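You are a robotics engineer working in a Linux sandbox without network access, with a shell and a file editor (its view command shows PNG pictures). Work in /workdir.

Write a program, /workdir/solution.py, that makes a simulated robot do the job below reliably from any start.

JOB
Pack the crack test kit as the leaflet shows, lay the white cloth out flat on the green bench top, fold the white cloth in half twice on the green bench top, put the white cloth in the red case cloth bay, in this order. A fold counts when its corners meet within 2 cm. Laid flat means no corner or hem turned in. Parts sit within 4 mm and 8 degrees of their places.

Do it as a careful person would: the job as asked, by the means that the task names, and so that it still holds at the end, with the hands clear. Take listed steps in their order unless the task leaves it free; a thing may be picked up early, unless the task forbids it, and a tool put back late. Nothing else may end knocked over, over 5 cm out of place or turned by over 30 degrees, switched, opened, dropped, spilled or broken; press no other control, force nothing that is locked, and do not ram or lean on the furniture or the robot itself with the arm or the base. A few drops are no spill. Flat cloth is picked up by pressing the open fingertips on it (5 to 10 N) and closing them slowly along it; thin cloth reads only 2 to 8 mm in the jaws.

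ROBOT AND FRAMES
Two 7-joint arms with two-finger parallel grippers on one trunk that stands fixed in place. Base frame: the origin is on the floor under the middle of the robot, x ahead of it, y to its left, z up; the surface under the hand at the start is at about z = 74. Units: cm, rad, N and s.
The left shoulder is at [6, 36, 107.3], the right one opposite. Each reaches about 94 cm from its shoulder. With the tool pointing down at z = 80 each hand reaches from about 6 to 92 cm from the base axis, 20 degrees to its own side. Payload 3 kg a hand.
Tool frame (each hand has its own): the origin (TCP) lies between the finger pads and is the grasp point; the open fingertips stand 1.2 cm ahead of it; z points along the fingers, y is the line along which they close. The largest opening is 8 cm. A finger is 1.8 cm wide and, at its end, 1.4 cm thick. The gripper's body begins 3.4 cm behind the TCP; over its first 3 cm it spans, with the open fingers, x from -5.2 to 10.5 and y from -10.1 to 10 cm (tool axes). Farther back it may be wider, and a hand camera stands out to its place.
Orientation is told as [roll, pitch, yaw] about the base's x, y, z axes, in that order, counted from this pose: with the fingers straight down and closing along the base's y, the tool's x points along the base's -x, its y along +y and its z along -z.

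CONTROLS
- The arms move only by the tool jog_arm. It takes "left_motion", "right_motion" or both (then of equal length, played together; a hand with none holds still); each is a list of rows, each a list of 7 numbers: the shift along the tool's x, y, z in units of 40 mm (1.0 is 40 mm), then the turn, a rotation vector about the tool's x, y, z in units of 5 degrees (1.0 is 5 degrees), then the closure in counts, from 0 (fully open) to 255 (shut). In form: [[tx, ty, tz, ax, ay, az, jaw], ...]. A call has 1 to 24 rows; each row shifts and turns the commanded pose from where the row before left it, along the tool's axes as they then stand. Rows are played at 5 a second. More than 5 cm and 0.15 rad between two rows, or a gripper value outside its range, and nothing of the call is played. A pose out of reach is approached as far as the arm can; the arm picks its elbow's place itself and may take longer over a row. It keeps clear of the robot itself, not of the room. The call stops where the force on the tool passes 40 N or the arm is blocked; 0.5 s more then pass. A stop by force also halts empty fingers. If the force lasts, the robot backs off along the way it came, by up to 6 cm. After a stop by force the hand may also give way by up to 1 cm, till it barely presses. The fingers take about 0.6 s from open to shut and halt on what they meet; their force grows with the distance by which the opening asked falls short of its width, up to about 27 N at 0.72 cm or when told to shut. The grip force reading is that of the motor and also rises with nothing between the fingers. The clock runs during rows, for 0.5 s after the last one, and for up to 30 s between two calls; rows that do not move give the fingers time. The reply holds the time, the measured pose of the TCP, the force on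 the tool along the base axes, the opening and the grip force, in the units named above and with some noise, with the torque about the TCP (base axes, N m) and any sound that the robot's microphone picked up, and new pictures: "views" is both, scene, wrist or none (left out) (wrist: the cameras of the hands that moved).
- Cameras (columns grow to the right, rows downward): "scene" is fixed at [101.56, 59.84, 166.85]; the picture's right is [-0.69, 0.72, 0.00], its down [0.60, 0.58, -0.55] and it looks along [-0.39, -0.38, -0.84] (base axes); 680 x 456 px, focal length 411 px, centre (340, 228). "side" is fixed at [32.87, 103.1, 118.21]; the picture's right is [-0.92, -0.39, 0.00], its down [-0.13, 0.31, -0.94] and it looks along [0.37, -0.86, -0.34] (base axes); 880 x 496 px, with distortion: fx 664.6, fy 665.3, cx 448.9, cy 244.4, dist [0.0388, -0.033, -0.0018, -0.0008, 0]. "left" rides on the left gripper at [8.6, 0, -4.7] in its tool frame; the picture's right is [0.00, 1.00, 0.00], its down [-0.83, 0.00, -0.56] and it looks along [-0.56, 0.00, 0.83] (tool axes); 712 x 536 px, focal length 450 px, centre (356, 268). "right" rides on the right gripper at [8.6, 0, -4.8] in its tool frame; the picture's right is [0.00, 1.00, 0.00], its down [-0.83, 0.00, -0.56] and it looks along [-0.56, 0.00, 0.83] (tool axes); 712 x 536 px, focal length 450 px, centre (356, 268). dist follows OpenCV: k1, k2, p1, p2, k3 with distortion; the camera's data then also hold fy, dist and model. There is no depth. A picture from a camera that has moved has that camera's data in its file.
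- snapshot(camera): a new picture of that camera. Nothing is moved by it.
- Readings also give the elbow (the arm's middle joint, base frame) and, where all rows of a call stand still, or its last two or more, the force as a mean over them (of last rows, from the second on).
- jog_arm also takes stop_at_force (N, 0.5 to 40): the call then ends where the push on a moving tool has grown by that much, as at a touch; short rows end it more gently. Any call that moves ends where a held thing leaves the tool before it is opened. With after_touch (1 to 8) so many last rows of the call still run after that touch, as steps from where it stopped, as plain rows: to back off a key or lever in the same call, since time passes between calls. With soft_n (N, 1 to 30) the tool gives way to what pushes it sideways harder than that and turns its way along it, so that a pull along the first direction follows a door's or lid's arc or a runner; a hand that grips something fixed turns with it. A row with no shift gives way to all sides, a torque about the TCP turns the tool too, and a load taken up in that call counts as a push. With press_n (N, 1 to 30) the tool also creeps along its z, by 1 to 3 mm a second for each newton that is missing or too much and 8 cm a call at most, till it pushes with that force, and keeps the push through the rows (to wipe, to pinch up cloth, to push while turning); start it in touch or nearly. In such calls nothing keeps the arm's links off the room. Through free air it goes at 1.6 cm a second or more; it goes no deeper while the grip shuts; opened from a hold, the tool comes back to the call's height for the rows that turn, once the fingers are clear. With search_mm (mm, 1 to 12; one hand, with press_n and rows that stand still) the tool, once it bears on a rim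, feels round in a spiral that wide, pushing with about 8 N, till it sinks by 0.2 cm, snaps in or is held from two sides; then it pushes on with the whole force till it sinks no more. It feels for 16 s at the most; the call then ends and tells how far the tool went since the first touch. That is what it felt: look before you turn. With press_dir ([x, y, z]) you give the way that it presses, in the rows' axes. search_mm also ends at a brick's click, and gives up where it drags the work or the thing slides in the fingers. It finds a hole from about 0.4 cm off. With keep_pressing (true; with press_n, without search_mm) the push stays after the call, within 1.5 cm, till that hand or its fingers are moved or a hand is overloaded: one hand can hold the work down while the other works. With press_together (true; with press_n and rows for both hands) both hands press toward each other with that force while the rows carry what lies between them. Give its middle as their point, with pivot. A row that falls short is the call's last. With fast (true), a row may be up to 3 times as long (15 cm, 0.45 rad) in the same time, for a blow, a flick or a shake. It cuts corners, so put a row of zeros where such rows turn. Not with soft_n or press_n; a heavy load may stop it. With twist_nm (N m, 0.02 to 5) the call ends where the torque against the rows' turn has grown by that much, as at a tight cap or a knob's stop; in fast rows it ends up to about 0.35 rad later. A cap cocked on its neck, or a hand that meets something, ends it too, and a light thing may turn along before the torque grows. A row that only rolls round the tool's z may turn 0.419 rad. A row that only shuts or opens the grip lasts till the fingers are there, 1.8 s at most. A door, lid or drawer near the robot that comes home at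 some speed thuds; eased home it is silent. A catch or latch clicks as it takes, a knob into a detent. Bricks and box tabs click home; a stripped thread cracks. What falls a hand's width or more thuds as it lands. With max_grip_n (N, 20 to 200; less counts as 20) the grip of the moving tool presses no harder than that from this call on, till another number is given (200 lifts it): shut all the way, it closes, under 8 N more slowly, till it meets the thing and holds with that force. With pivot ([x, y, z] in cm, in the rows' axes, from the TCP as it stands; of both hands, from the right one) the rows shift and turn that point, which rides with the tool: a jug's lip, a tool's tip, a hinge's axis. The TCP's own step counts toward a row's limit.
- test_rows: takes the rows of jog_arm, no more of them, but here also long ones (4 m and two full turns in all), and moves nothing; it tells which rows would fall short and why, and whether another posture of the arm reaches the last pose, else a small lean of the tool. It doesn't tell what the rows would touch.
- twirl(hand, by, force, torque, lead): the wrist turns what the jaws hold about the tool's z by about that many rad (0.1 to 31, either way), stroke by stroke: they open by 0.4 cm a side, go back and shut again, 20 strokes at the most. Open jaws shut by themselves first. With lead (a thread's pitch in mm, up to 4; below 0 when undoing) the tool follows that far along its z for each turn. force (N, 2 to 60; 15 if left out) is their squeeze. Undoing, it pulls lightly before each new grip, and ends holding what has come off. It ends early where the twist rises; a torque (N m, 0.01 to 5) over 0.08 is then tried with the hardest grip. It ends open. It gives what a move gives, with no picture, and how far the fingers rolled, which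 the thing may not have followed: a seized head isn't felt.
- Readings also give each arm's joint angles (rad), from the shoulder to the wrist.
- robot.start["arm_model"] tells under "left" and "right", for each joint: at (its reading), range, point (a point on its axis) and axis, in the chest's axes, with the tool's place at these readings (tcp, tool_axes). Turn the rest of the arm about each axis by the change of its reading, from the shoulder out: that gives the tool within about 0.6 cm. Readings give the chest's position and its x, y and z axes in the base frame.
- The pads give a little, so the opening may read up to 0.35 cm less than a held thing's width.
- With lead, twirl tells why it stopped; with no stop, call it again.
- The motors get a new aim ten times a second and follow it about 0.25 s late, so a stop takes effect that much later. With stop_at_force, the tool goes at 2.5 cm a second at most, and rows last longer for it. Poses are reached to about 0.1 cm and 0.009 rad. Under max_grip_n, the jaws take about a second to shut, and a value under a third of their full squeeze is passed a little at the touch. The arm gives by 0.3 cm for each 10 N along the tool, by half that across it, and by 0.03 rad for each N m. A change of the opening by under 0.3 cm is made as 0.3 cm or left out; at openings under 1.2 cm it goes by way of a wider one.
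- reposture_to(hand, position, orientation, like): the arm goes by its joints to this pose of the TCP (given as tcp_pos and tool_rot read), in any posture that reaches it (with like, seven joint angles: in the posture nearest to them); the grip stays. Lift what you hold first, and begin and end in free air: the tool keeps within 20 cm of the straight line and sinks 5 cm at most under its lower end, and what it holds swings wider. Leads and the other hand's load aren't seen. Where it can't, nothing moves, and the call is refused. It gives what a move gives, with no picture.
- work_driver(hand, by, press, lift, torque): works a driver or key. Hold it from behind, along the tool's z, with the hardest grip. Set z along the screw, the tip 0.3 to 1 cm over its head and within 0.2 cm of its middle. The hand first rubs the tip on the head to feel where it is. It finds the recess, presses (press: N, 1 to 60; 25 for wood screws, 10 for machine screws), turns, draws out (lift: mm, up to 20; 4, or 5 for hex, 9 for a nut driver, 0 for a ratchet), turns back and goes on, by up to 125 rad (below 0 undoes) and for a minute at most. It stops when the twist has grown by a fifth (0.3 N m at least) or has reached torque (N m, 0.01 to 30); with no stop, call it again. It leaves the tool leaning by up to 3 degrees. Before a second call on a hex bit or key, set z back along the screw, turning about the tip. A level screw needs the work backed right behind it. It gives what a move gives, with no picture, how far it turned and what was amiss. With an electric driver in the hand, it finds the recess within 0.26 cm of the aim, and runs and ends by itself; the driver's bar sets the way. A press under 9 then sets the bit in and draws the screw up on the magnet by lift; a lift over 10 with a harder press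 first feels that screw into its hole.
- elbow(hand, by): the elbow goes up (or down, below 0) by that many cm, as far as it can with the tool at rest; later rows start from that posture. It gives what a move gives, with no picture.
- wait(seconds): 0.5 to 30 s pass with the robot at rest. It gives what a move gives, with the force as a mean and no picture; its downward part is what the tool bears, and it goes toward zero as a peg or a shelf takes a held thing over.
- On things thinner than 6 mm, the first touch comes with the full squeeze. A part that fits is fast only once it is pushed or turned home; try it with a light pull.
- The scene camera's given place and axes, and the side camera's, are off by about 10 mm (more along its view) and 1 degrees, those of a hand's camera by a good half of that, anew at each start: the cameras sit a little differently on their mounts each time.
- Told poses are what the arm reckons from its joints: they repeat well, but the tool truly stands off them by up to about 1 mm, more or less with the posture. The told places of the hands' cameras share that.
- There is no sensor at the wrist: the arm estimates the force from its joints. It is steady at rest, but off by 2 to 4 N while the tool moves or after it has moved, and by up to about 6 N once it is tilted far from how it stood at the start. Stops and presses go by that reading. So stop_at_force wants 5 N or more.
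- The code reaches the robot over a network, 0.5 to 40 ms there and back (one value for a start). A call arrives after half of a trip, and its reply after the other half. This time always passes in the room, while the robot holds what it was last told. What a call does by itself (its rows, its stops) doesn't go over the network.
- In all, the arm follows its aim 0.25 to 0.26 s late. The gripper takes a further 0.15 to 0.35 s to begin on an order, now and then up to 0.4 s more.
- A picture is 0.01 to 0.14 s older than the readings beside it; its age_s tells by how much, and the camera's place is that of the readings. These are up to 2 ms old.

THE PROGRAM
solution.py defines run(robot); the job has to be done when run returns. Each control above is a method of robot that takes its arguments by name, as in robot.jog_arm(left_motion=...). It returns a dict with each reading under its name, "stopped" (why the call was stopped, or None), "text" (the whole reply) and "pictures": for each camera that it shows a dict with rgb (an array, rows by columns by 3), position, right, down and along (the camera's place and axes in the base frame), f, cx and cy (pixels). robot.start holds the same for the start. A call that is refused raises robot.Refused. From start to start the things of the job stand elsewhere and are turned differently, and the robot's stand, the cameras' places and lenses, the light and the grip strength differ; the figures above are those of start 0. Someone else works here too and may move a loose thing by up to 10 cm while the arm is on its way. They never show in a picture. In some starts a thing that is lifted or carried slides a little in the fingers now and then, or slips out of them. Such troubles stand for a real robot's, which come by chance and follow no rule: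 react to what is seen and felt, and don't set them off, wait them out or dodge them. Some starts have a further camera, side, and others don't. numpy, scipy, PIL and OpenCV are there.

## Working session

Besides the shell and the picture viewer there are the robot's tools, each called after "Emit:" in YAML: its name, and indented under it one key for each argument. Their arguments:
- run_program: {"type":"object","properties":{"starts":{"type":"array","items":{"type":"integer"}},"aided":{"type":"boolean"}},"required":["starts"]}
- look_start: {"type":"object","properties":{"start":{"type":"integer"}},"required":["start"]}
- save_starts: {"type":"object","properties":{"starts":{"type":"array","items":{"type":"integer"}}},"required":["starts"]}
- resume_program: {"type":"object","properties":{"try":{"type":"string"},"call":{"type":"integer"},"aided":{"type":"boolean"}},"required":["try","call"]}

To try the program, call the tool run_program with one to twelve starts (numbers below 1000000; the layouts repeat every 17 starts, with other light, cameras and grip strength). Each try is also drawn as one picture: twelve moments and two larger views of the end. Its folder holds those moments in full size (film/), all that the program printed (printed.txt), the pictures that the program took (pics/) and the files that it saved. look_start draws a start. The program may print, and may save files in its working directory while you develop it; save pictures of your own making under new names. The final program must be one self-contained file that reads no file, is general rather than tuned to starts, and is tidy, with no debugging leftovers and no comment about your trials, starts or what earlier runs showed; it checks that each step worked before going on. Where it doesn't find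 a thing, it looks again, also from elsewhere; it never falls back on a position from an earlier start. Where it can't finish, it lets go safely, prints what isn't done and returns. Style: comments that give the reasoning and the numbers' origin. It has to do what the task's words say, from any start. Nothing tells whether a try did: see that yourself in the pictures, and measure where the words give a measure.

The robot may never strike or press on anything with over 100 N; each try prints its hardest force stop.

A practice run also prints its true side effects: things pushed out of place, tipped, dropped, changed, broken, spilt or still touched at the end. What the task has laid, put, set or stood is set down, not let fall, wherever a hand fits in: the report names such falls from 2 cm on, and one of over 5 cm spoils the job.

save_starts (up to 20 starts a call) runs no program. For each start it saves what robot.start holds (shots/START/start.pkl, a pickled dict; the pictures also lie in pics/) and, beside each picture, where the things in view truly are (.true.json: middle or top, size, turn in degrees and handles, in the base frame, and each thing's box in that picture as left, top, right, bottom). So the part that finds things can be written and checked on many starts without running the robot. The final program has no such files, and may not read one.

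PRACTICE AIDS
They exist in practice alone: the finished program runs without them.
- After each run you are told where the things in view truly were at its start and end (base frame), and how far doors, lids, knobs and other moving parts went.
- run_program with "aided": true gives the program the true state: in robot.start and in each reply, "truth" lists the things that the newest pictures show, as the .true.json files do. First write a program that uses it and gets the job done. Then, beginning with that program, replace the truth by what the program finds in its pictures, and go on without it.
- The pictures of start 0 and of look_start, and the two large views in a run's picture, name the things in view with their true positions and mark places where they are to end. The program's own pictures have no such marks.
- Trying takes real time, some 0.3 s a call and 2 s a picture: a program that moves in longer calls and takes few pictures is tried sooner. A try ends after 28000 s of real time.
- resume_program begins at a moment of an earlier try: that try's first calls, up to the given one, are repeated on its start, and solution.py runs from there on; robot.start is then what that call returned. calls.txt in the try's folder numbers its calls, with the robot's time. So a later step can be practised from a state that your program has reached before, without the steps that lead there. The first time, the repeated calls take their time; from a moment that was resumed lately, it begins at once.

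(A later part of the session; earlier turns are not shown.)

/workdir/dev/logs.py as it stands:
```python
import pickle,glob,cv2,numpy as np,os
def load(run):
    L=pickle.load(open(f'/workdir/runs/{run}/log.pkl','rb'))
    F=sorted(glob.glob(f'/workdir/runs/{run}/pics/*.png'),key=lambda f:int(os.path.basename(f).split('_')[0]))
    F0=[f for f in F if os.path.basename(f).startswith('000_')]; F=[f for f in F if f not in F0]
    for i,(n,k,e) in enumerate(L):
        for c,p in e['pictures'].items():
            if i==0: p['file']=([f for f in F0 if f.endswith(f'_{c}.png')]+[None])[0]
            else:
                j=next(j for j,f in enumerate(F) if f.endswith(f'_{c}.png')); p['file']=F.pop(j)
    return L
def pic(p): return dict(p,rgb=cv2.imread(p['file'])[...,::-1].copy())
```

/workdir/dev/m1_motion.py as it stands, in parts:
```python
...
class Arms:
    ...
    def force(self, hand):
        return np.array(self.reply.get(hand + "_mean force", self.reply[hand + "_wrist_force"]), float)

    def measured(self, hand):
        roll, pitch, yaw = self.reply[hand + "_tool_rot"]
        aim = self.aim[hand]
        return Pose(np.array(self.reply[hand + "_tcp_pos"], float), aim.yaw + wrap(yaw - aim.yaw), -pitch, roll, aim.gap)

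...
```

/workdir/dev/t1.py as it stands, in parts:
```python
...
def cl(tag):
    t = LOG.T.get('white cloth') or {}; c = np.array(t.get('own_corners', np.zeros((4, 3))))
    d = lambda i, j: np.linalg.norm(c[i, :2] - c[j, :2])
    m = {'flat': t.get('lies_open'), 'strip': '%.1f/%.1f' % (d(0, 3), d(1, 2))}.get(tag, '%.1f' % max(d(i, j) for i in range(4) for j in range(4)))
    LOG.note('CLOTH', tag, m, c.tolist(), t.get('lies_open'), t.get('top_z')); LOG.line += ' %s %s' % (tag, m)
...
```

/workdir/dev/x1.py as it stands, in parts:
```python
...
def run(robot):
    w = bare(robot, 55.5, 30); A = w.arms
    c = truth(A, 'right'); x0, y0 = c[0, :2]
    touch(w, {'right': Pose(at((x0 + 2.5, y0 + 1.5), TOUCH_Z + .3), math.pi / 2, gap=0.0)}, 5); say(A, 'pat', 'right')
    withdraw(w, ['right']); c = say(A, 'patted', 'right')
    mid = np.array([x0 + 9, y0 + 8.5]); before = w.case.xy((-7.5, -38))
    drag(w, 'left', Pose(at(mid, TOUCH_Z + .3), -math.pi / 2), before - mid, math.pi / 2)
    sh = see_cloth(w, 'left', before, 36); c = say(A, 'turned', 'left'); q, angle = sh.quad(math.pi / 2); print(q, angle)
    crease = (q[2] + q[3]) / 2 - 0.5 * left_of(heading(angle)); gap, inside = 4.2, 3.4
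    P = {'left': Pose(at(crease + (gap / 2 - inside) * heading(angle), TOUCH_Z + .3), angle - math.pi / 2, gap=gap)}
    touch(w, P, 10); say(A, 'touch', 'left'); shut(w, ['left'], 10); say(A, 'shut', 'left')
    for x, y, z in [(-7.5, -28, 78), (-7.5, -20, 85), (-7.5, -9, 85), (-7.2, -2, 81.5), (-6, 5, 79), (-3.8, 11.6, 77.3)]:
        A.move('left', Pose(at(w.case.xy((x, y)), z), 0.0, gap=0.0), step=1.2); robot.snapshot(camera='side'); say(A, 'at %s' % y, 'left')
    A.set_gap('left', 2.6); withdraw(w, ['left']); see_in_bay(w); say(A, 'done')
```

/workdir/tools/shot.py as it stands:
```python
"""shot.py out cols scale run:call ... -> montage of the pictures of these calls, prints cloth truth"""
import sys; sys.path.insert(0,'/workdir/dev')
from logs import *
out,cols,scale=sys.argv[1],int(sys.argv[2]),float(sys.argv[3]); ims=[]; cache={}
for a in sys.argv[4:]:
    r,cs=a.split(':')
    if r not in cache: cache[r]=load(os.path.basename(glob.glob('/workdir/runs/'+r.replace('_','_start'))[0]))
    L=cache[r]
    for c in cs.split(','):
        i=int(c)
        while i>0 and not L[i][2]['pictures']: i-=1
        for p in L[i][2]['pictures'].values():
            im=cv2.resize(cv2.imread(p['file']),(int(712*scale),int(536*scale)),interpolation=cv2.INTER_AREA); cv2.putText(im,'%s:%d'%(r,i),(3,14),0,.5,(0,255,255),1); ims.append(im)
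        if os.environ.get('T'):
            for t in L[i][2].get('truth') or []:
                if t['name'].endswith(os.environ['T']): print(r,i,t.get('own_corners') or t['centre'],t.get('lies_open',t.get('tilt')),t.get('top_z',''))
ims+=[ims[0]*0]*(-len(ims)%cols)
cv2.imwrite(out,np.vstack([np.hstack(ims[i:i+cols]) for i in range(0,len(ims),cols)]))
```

```bash
cd /workdir; cat > tools/cc.py <<'EOF'
"""cc.py run a b: compact two-hand listing with the cloth's corners"""
import sys,pickle,glob,numpy as np
run,a,b=sys.argv[1].replace('_','_start'),int(sys.argv[2]),int(sys.argv[3]); H=sys.argv[4] if len(sys.argv)>4 else 'lr'
L=pickle.load(open(f'/workdir/runs/{run}/log.pkl','rb'))
f=lambda v:'('+' '.join('%.1f'%x for x in v)+')'
for i in range(a,min(b+1,len(L))):
    n,k,e=L[i]
    if n=='snapshot': print(i,'snap',k['camera']); continue
    s='%d %d%s t%.0f'%(i,max([len(v) for x,v in k.items() if 'motion' in x]+[0]),'p' if 'press_n' in k else '',e.get('t',0))
    for h in ('left','right'):
        if h[0] in H and h+'_tcp_pos' in e: s+=' %s%s r%.2f w%.2f F%.0f'%(h[0].upper(),f(e[h+'_tcp_pos']),e[h+'_tool_rot'][0],e[h+'_width'],e[h+'_wrist_force'][2])
    for t in e.get('truth') or []:
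        if t['name']=='white cloth': s+=' '+''.join(c+f(p) for c,p in zip('ABCD',t['own_corners']))
    print(s+(' STOP' if e.get('stopped') else '')+(' SHORT' if 'reach' in e.get('text','') else ''))
EOF
python tools/cc.py 054_53 202 214; python tools/cc.py 054_54 240 248; python tools/cc.py 054_56 196 204;python tools/cc.py 054_61 207 215; python tools/cc.py 054_51 225 232; python tools/cc.py 049_2 0 9
```

```text
202 3 t392 L(74.3 -3.5 77.9) r-0.00 w3.50 F0 R(78.1 -18.1 77.9) r-0.00 w3.61 F0 A(42.9 -25.9 74.1)B(79.6 -19.1 74.3)C(80.6 -18.7 74.1)D(43.9 -26.8 74.1)
203 3 t393 L(74.3 -3.5 76.1) r-0.00 w3.50 F0 R(78.0 -18.2 76.1) r-0.00 w3.61 F1 A(42.9 -25.9 74.1)B(79.6 -19.1 74.3)C(80.6 -18.7 74.1)D(43.9 -26.8 74.1)
204 13p t396 L(74.5 -3.8 75.7) r0.01 w3.50 F9 R(78.1 -17.9 75.6) r0.00 w3.63 F10 A(42.9 -25.9 74.1)B(79.6 -19.0 74.3)C(80.6 -18.6 74.1)D(43.9 -26.8 74.1)
205 3p t399 L(74.6 -3.8 75.7) r0.01 w1.39 F10 R(78.1 -17.8 75.6) r-0.01 w1.34 F10 A(44.3 -25.7 74.1)B(78.6 -19.0 74.2)C(81.8 -17.9 74.1)D(45.3 -26.6 74.1)
206 3 t405 L(74.5 -3.8 75.7) r0.01 w0.62 F3 R(78.0 -17.9 75.6) r0.00 w0.24 F3 A(44.4 -25.8 74.1)B(78.3 -19.1 74.2)C(82.2 -17.7 74.1)D(45.4 -26.7 74.1)
207 3 t406 L(74.4 -3.7 77.5) r0.00 w0.62 F-1 R(78.0 -17.9 77.8) r0.00 w0.24 F-0 A(44.7 -25.8 74.1)B(78.3 -19.2 76.3)C(82.3 -17.5 74.1)D(45.7 -26.7 74.1)
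208 17 t410 L(49.9 -8.9 82.0) r0.01 w0.62 F-0 R(53.0 -23.9 81.9) r0.00 w0.24 F1 A(44.7 -25.8 74.1)B(53.3 -25.1 80.4)C(58.8 -14.4 75.2)D(45.7 -26.7 74.1)
209 snap left
210 snap right
211 9 t413 L(45.9 -9.5 77.7) r0.51 w0.59 F1 R(49.4 -24.3 77.6) r-0.51 w0.24 F1 A(44.8 -26.1 74.1)B(50.4 -25.3 76.3)C(57.4 -15.9 74.6)D(45.8 -26.9 74.1)
212 2 t415 L(45.9 -9.5 77.7) r0.51 w2.60 F1 R(49.4 -24.3 77.6) r-0.51 w2.64 F1 A(44.8 -26.1 74.1)B(50.2 -25.0 77.0)C(57.4 -16.1 74.6)D(45.8 -26.9 74.1)
213 19 t419 L(36.2 -11.8 77.6) r0.00 w8.01 F-1 R(39.6 -26.7 76.6) r-0.00 w8.01 F1 A(44.8 -26.1 74.1)B(46.6 -25.8 76.1)C(56.5 -17.0 74.5)D(45.8 -26.9 74.1)
214 3 t420 L(36.1 -11.8 88.0) r0.00 w8.01 F-1 R(39.6 -26.7 87.8) r0.00 w8.01 F0 A(44.8 -26.1 74.1)B(46.6 -25.8 76.1)C(56.5 -17.0 74.5)D(45.8 -26.9 74.1)
240 3 t471 L(64.9 -17.3 77.8) r-0.01 w3.60 F-1 R(71.2 -31.0 77.8) r0.01 w3.60 F-1 A(39.7 -46.6 74.1)B(73.8 -31.6 74.3)C(74.5 -30.9 74.1)D(40.6 -46.8 74.3)
241 3 t472 L(65.0 -17.3 76.1) r-0.01 w3.60 F0 R(71.2 -30.9 76.0) r0.01 w3.60 F1 A(39.7 -46.6 74.1)B(73.8 -31.6 74.3)C(74.5 -30.9 74.1)D(40.6 -46.8 74.3)
242 13p t476 L(65.1 -17.7 75.6) r0.00 w3.60 F10 R(71.2 -30.9 75.6) r0.00 w3.60 F9 A(39.7 -46.6 74.1)B(73.9 -31.5 74.1)C(74.6 -30.9 74.1)D(40.6 -46.8 74.3)
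243 4p t483 L(65.2 -17.7 75.6) r-0.00 w0.31 F10 R(71.2 -30.8 75.6) r-0.00 w0.34 F9 A(41.5 -46.0 74.2)B(72.5 -32.0 74.2)C(74.3 -30.7 74.1)D(42.3 -46.2 74.3)
244 3 t484 L(65.0 -17.5 76.9) r-0.01 w0.27 F-3 R(71.1 -30.7 77.3) r0.00 w0.27 F-2 A(41.5 -46.0 74.2)B(72.5 -30.8 75.1)C(75.7 -30.0 74.1)D(42.3 -46.2 74.3)
245 17 t488 L(42.3 -28.5 82.2) r-0.01 w0.27 F-0 R(48.9 -42.0 82.1) r-0.00 w0.27 F1 A(41.5 -46.1 74.2)B(50.2 -41.5 79.8)C(56.6 -27.6 74.7)D(42.3 -46.3 74.3)
246 snap left
247 snap right
248 10 t491 L(38.7 -29.1 78.0) r0.50 w0.27 F0 R(44.7 -43.0 77.8) r-0.51 w0.27 F-0 A(41.5 -46.1 74.2)B(46.9 -42.2 76.7)C(55.3 -28.6 75.0)D(42.3 -46.3 74.3)
196 3 t381 L(75.5 -3.4 78.2) r0.00 w3.50 F1 R(74.5 -18.3 77.9) r-0.00 w3.61 F1 A(39.2 -17.3 74.1)B(76.2 -20.1 74.3)C(77.1 -19.7 74.2)D(39.6 -18.4 74.1)
197 4 t382 L(75.2 -3.3 75.9) r-0.00 w3.50 F3 R(74.5 -18.4 76.1) r-0.00 w3.61 F2 A(39.2 -17.3 74.1)B(76.2 -20.1 74.3)C(77.1 -19.7 74.2)D(39.6 -18.4 74.1)
198 13p t386 L(75.4 -3.6 75.6) r0.01 w3.50 F12 R(74.5 -18.2 75.6) r-0.00 w3.61 F10 A(39.2 -17.3 74.1)B(76.3 -20.0 74.1)C(77.2 -19.7 74.1)D(39.7 -18.3 74.1)
199 4p t392 L(75.4 -3.7 75.6) r0.01 w0.31 F10 R(74.6 -18.1 75.6) r-0.01 w0.28 F9 A(41.2 -17.4 74.3)B(74.9 -19.6 74.1)C(77.0 -19.5 74.1)D(41.2 -17.8 74.1)
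200 3 t393 L(75.2 -3.6 77.0) r0.00 w0.25 F-0 R(74.5 -18.1 77.3) r0.00 w0.28 F1 A(41.5 -18.0 74.3)B(74.5 -19.7 75.5)C(78.3 -18.6 74.1)D(41.2 -17.8 74.1)
201 17 t398 L(50.1 -2.9 82.1) r0.00 w0.25 F2 R(49.5 -17.8 82.0) r-0.00 w0.28 F2 A(41.5 -18.0 74.3)B(49.5 -19.3 80.3)C(62.9 -6.6 74.1)D(41.2 -17.8 74.1)
202 snap left
203 snap right
204 10 t403 L(47.0 -1.5 77.8) r0.51 w0.25 F1 R(45.7 -16.4 77.7) r-0.51 w0.28 F2 A(41.4 -18.2 74.3)B(46.3 -18.0 76.5)C(62.8 -6.1 74.1)D(41.0 -18.0 74.1)
207 3 t394 L(73.8 -6.2 76.1) r0.00 w3.52 F1 R(77.6 -20.8 76.3) r0.00 w3.60 F1 A(41.6 -27.9 74.1)B(78.4 -22.4 74.3)C(80.3 -21.0 74.1)D(44.1 -30.0 74.2)
208 13p t397 L(74.0 -6.3 75.6) r0.01 w3.52 F10 R(77.6 -20.6 75.6) r0.00 w3.60 F10 A(41.6 -27.9 74.1)B(78.4 -22.3 74.7)C(80.3 -21.0 74.1)D(44.2 -30.0 74.2)
209 3p t399 L(74.0 -6.4 75.6) r0.01 w1.20 F9 R(77.7 -20.5 75.6) r0.00 w1.36 F10 A(43.1 -27.8 74.1)B(78.6 -22.0 74.1)C(80.7 -20.8 74.1)D(45.6 -29.8 74.2)
210 3 t401 L(73.9 -6.5 75.7) r0.00 w0.32 F5 R(77.6 -20.6 75.7) r0.00 w0.08 F3 A(43.4 -27.5 74.1)B(77.9 -21.8 74.2)C(81.4 -20.9 74.1)D(45.8 -29.4 74.2)
211 3 t402 L(73.8 -6.4 77.5) r-0.00 w0.20 F-0 R(77.5 -20.6 77.8) r0.00 w0.08 F-0 A(43.4 -27.5 74.1)B(77.9 -21.8 76.2)C(81.7 -19.8 74.1)D(45.8 -29.4 74.2)
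212 17 t406 L(48.7 -12.4 82.1) r0.00 w0.20 F0 R(51.9 -26.9 81.9) r0.00 w0.08 F1 A(43.4 -27.6 74.1)B(52.2 -28.1 80.3)C(61.6 -13.2 75.4)D(45.8 -29.5 74.2)
213 snap left
214 snap right
215 10 t409 L(45.4 -11.5 77.8) r0.51 w0.20 F1 R(49.3 -25.8 77.6) r-0.50 w0.08 F1 A(43.5 -27.7 74.1)B(50.4 -26.8 76.3)C(60.3 -13.2 76.4)D(45.9 -29.5 74.2)
225 3 t454 L(78.8 2.5 77.9) r-0.00 w2.99 F-0 R(78.2 -12.6 77.8) r0.01 w2.99 F-1 A(41.6 -12.6 74.1)B(79.0 -14.4 74.3)C(80.2 -13.8 74.1)D(43.0 -12.7 74.1)
226 3 t455 L(78.8 2.5 76.1) r-0.00 w2.99 F0 R(78.3 -12.6 76.1) r0.01 w2.99 F0 A(41.6 -12.6 74.1)B(79.1 -14.4 74.5)C(80.2 -13.8 74.1)D(43.0 -12.7 74.1)
227 13p t458 L(78.9 2.3 75.6) r0.00 w2.99 F10 R(78.4 -12.4 75.7) r0.01 w2.99 F10 A(41.6 -12.6 74.1)B(79.3 -14.3 74.5)C(80.4 -13.7 74.1)D(43.1 -12.7 74.1)
228 3p t465 L(79.0 2.2 75.6) r0.00 w0.12 F10 R(78.4 -12.3 75.7) r0.00 w0.18 F10 A(42.8 -12.9 74.1)B(78.3 -13.7 75.2)C(80.7 -13.0 74.2)D(44.0 -12.8 74.1)
229 3 t466 L(78.8 2.3 77.1) r-0.01 w0.02 F1 R(78.2 -12.4 77.1) r0.01 w0.18 F-1 A(42.8 -12.9 74.1)B(78.2 -13.8 76.5)C(80.9 -13.3 74.7)D(43.9 -12.8 74.1) STOP
230 3 t467 L(78.7 2.6 75.8) r-0.00 w0.02 F0 R(78.2 -12.5 75.8) r0.01 w0.18 F4 A(42.8 -12.9 74.1)B(78.1 -13.9 75.3)C(80.8 -13.6 74.2)D(43.9 -12.8 74.1)
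231 12p t470 L(78.8 2.5 75.6) r0.00 w3.01 F6 R(78.2 -12.5 75.7) r0.01 w2.97 F5 A(43.4 -12.0 74.1)B(78.1 -13.6 74.5)C(79.4 -14.1 74.1)D(44.6 -11.8 74.1)
232 4 t472 L(78.7 2.5 87.5) r-0.00 w3.04 F1 R(78.2 -12.5 87.8) r0.01 w2.97 F0 A(43.4 -12.0 74.1)B(79.3 -14.3 74.8)C(80.6 -14.2 74.2)D(44.6 -11.8 74.1)
0 0 t243 L(41.9 22.1 104.9) r0.00 w8.00 F2 R(61.0 -17.4 105.3) r0.00 w8.00 F3 A(36.8 -8.8 74.3)B(60.5 -37.6 74.3)C(60.2 -37.7 74.1)D(36.7 -8.2 74.1)
1 snap right
2 10 t245 L(35.9 52.1 109.9) r-0.01 w8.00 F2 R(61.0 -17.4 105.3) r0.00 w8.00 F0 A(36.8 -8.8 74.3)B(60.5 -37.6 74.3)C(60.2 -37.7 74.1)D(36.7 -8.2 74.1)
3 0 t248 L(36.0 51.9 110.0) r-0.00 w8.00 F1 R(61.0 -17.4 105.3) r0.00 w8.00 F1 A(36.8 -8.8 74.3)B(60.5 -37.6 74.3)C(60.2 -37.7 74.1)D(36.7 -8.2 74.1)
4 7 t250 L(36.0 52.0 110.0) r-0.00 w8.00 F0 R(55.8 -17.3 78.2) r0.00 w8.00 F1 A(36.8 -8.8 74.3)B(60.5 -37.6 74.3)C(60.2 -37.7 74.1)D(36.7 -8.2 74.1)
5 3 t251 L(36.0 52.0 110.0) r-0.00 w8.00 F0 R(55.8 -17.3 76.1) r0.00 w8.00 F0 A(36.8 -8.8 74.3)B(60.5 -37.6 74.3)C(60.2 -37.7 74.1)D(36.7 -8.2 74.1)
6 13p t254 L(36.0 52.0 110.0) r-0.00 w8.00 F0 R(55.9 -17.3 75.5) r0.00 w8.00 F7 A(36.8 -8.9 74.3)B(60.5 -37.6 74.3)C(60.2 -37.7 74.1)D(36.7 -8.2 74.1)
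7 9p t257 L(36.0 52.0 110.0) r-0.00 w8.00 F0 R(59.1 -10.0 75.5) r-0.00 w8.00 F4 A(40.5 -19.2 74.3)B(77.4 -19.6 74.3)C(77.3 -19.9 74.1)D(39.9 -18.8 74.1)
8 4 t258 L(36.0 52.0 110.0) r-0.00 w8.00 F1 R(59.0 -10.0 87.7) r-0.00 w8.00 F1 A(40.5 -19.2 74.3)B(77.4 -19.6 74.3)C(77.3 -19.9 74.1)D(39.9 -18.8 74.1)
9 14 t261 L(36.0 52.0 110.0) r-0.00 w8.00 F1 R(61.7 -10.1 109.5) r0.00 w8.00 F3 A(40.5 -19.2 74.3)B(77.4 -19.6 74.3)C(77.3 -19.9 74.1)D(39.9 -18.8 74.1)
```

```bash
cd /workdir; python tools/shot.py view/a.png 4 0.7 054_53:200,201,209,210 054_54:238,239,246,247 054_56:194,195,202,203 054_51:223,224,238,239
```

```text
(no output)
```

View /workdir/view/a.png

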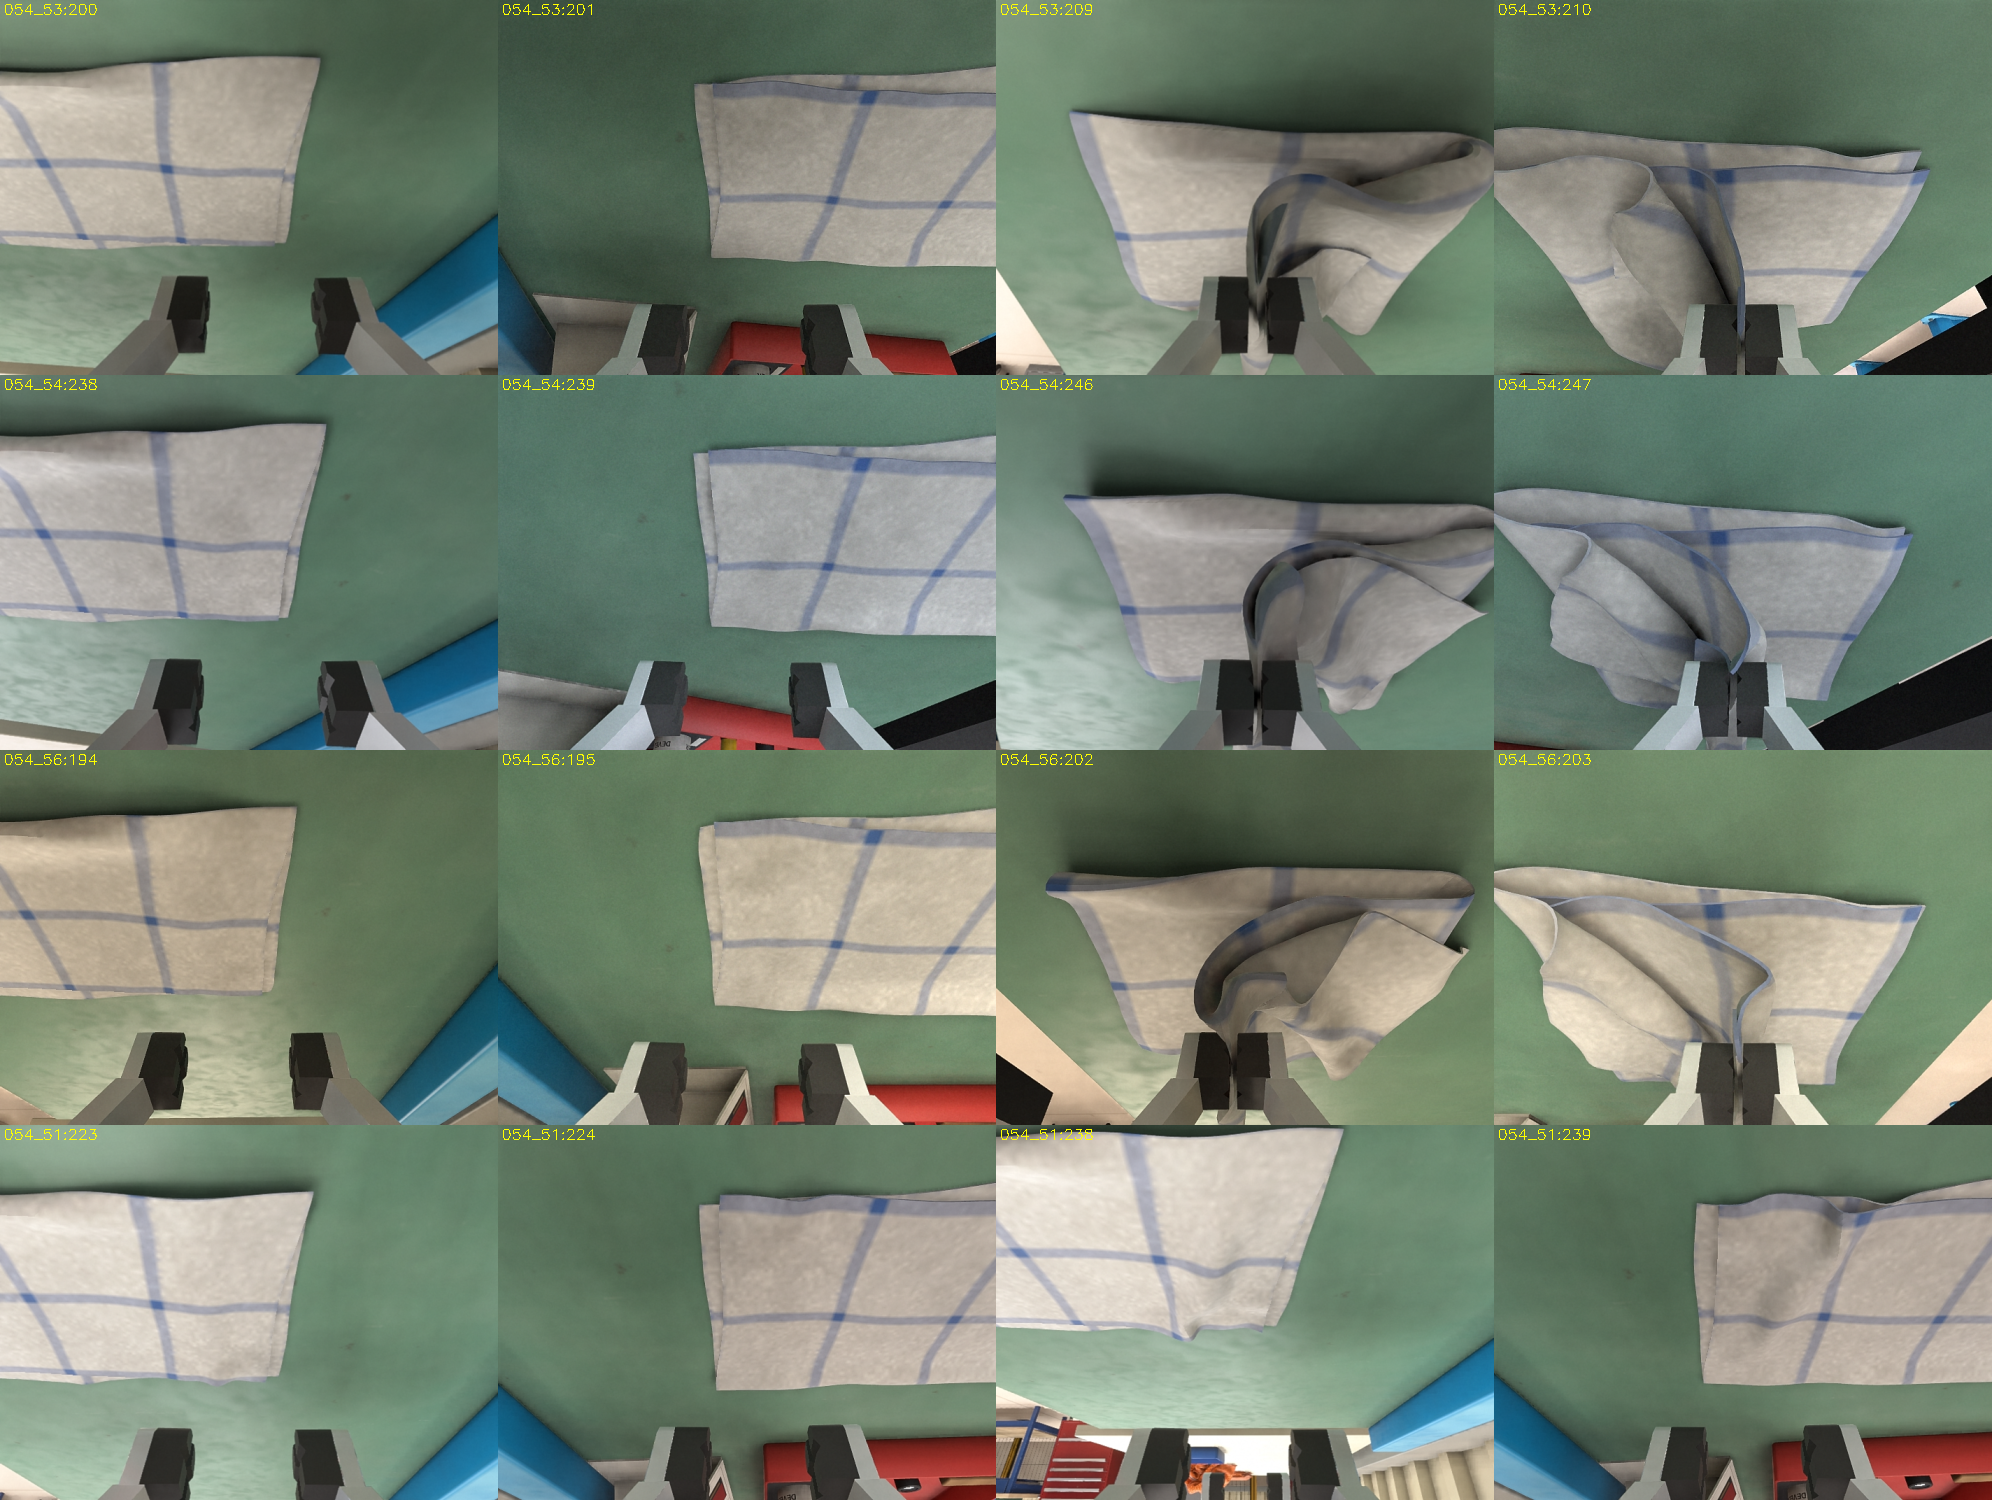

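```bash
cd /workdir; cat dev/x_util.py
```

```text
np.set_printoptions(precision=1, suppress=True, linewidth=200)
def truth(A, cam=None):
    if cam: LOG.snapshot(camera=cam)
    return np.array(LOG.T['white cloth']['own_corners'])
def say(A, tag, cam=None):
    c = truth(A, cam); t = LOG.T['white cloth']
    print(len(LOG.log) - 1, tag, 'w', A.width('left'), A.width('right'), 'g', round(A.reply['left_grip_force']), round(A.reply['right_grip_force']), ' '.join(x + str(v) for x, v in zip('ABCD', c)), t['lies_open'], t['top_z'], (A.reply['stopped'] or '')[:90]); return c
def bare(robot, cx, cy):
    w = Workplace(robot); w.case = Case(np.array([cx, cy]), 0.0); w.near_edge = cx - 21.3; w.unknown = []
    w.pockets = dict(zip(('white can', 'red can', 'blue can'), Case.CAN_POCKETS), **Case.SMALL_POCKETS)
    w.parts = {k.name: w.home(k) for k in KINDS}
    w.leaflet = [Column(w.case.xy((30, 4)), BENCH_Z + 26.5, (10.0, 22.0))]
    return w
def touch(w, poses, force):
    A = w.arms
    for h in reversed(HANDS):
        if h in poses and np.linalg.norm(A.aim[h].p[:2] - poses[h].p[:2]) > 6: w.travel(h, poses[h].at_height(HOVER_Z))
    A.play({h: [q.at_height(TOUCH_Z + 2.6)] for h, q in poses.items()})
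    A.play({h: [q.at_height(TOUCH_Z + 0.6)] for h, q in poses.items()}, step=0.7)
    A.play({h: [A.aim[h]] * 13 for h in poses}, press_n=force)
def shut(w, hands, force, to=0.0):
    A = w.arms
    for _ in range(3):
        g0 = max(A.aim[h].gap for h in hands); gaps = list(np.arange(g0 - 0.5, max(to, 1.2) + 0.2, -1.0)) + [to] * (2 if to == 0 else 1)
        s = A.play({h: [A.aim[h].but(gap=min(g, A.aim[h].gap)) for g in gaps] for h in hands}, press_n=force)
        if not s or '40 N' in s: return s
        for h in hands: A.aim[h] = A.aim[h].but(gap=A.width(h))
def unpinch(w, poses):
    A = w.arms
    A.play({h: [q.at_height(TOUCH_Z + .2).but(gap=0.0)] for h, q in poses.items()}, step=0.7)
    A.play({h: [A.aim[h].but(gap=s * q.gap) for s in (0, 0, 0, 0, 0, 0.5, 1)] for h, q in poses.items()}, press_n=7)
    A.play({h: [A.aim[h].at_height(79)] for h in poses})
def drag(w, hand, pose, shift, turn):
    A = w.arms; w.park(OTHER[hand]); touch(w, {hand: pose}, 6); s = A.aim[hand]
    A.move(hand, s.but(p=s.p + at(shift, 0), yaw=s.yaw + turn), step=1.0, turn=0.1, press_n=6); withdraw(w, [hand])
def align_strip(w, to):
    """A,B on top; A,D near. Turns the strip along x, crease on the left"""
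    A = w.arms; c = truth(A, 'right')[:, :2]; u = unit(c[1] + c[2] - c[0] - c[3]); mid = c.mean(0) + 9.25 * left_of(u); a = bearing_of(u)
    drag(w, 'right', Pose(at(mid, TOUCH_Z), a + math.pi / 2), to - mid, -a)
    w.look_at('right', to, 44, 0.0); return say(A, 'aligned', 'right')
def end_poses(c, far, d, gap, lean=0.0, z=TOUCH_Z, ins=(1.7, 1.7)):
    c = c[:, :2]; u = unit(c[1] + c[2] - c[0] - c[3]); v = left_of(u); way = 1 if far else -1
    pair = c[[1, 2]] if far else c[[0, 3]]
    end = pair.mean(0); mid = end + (18.5 - ins[0] + ins[1]) / 2 * v - way * d * u
    return {h: q.but(gap=gap) for h, q in facing(mid, z, 18.5 - sum(ins), bearing_of(u), -way * lean).items()}, mid, bearing_of(u)
```

```bash
cd /workdir; python - <<'EOF'
import pickle,glob,numpy as np,os
# all two-layer pinches on record: commanded start gap, force, result width
for d in sorted(glob.glob('runs/047_*'))+sorted(glob.glob('runs/04[89]_*'))+sorted(glob.glob('runs/05[0-3]_*')):
    f=d+'/log.pkl'
    if not os.path.exists(f): continue
    L=pickle.load(open(f,'rb')); out=[]
    for i,(n,k,e) in enumerate(L):
        if n=='jog_arm' and 'press_n' in k and i>1:
            for h in ('left','right'):
                m=k.get(h+'_motion')
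                if m and m[-1][6]>250 and m[0][6]<240:
                    t=[t for t in e.get('truth',[]) if t['name']=='white cloth']
                    if t and t[0]['lies_open']<.535 and e['t']>330 or (t and L[0][2]['t']>1):
                        nxt=[x[2][h+'_width'] for x in L[i+1:i+4] if h+'_width' in x[2]]
                        out.append('%d%s g%.1f F%d w%.2f>%s'%(i,h[0],L[i-1][2].get(h+'_width',0),k['press_n'],e[h+'_width'],nxt[1:2]))
    print(os.path.basename(d),' | '.join(out))
EOF
```

```text
047_start34 228l g6.5 F20 w0.55>[0.4] | 228r g6.5 F20 w0.38>[0.38] | 229l g0.6 F20 w0.40>[0.38] | 256l g2.6 F9 w0.20>[0.2]
047_start35 201l g6.5 F20 w0.42>[0.42] | 201r g6.5 F20 w0.72>[0.4] | 229l g2.6 F9 w0.20>[0.2]
047_start37 194l g6.4 F20 w5.02>[1.98] | 194r g6.5 F20 w4.98>[1.88] | 195l g5.0 F20 w3.43>[0.3] | 195r g5.0 F20 w3.46>[1.06] | 196l g3.4 F20 w1.98>[0.3] | 196r g3.5 F20 w1.88>[0.36] | 197l g2.0 F20 w0.30>[0.3] | 197r g1.9 F20 w1.06>[0.33] | 224l g2.6 F9 w0.00>[0.0] | 236l g3.2 F9 w0.20>[0.2]
047_start38 
047_start39 232l g6.5 F20 w0.39>[0.36] | 232r g6.5 F20 w1.22>[0.36] | 259l g2.5 F9 w0.47>[0.18] | 260l g0.5 F9 w0.18>[0.18]
047_start42 194l g6.4 F20 w0.32>[0.32] | 194r g6.5 F20 w1.08>[0.32] | 221l g2.6 F9 w0.20>[0.2]
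047_start44 
047_start45 217l g6.6 F20 w5.94>[3.93] | 217r g6.4 F20 w5.87>[3.89] | 218l g5.9 F20 w5.45>[1.39] | 218r g5.9 F20 w5.28>[1.45] | 219l g5.5 F20 w3.93>[0.0] | 219r g5.3 F20 w3.89>[1.25] | 220l g3.9 F20 w1.39>[0.0] | 220r g3.9 F20 w1.45>[1.25] | 221l g1.4 F20 w0.00>[0.0] | 221r g1.4 F20 w1.25>[1.25] | 238l g6.4 F20 w1.09>[1.06] | 238r g6.4 F20 w1.02>[0.43] | 265l g2.6 F9 w0.30>[0.26]
047_start46 250l g3.0 F7 w0.19>[0.19] | 250r g3.0 F7 w0.35>[0.27] | 251r g0.3 F7 w0.27>[0.24]
047_start48 197l g6.4 F20 w4.74>[0.78] | 197r g6.5 F20 w4.59>[1.05] | 198l g4.7 F20 w3.25>[0.34] | 198r g4.6 F20 w2.98>[1.08] | 199l g3.2 F20 w0.78>[0.34] | 199r g3.0 F20 w1.05>[1.05] | 227l g2.6 F9 w0.22>[0.22]
047_start49 
047_start50 
048_start2 16l g3.8 F10 w0.00>[] | 16r g3.6 F10 w0.00>[] | 27l g3.7 F10 w0.00>[] | 27r g4.1 F10 w0.00>[] | 38l g4.6 F14 w4.12>[] | 38r g4.6 F14 w4.12>[] | 49l g4.7 F14 w4.69>[] | 49r g5.0 F14 w4.52>[]
049_start2 17l g3.5 F10 w0.42>[] | 17r g3.6 F10 w0.67>[]
050_start2 
051_start2 
052_start2 
053_start2 25l g0.0 F10 w0.61>[]
```

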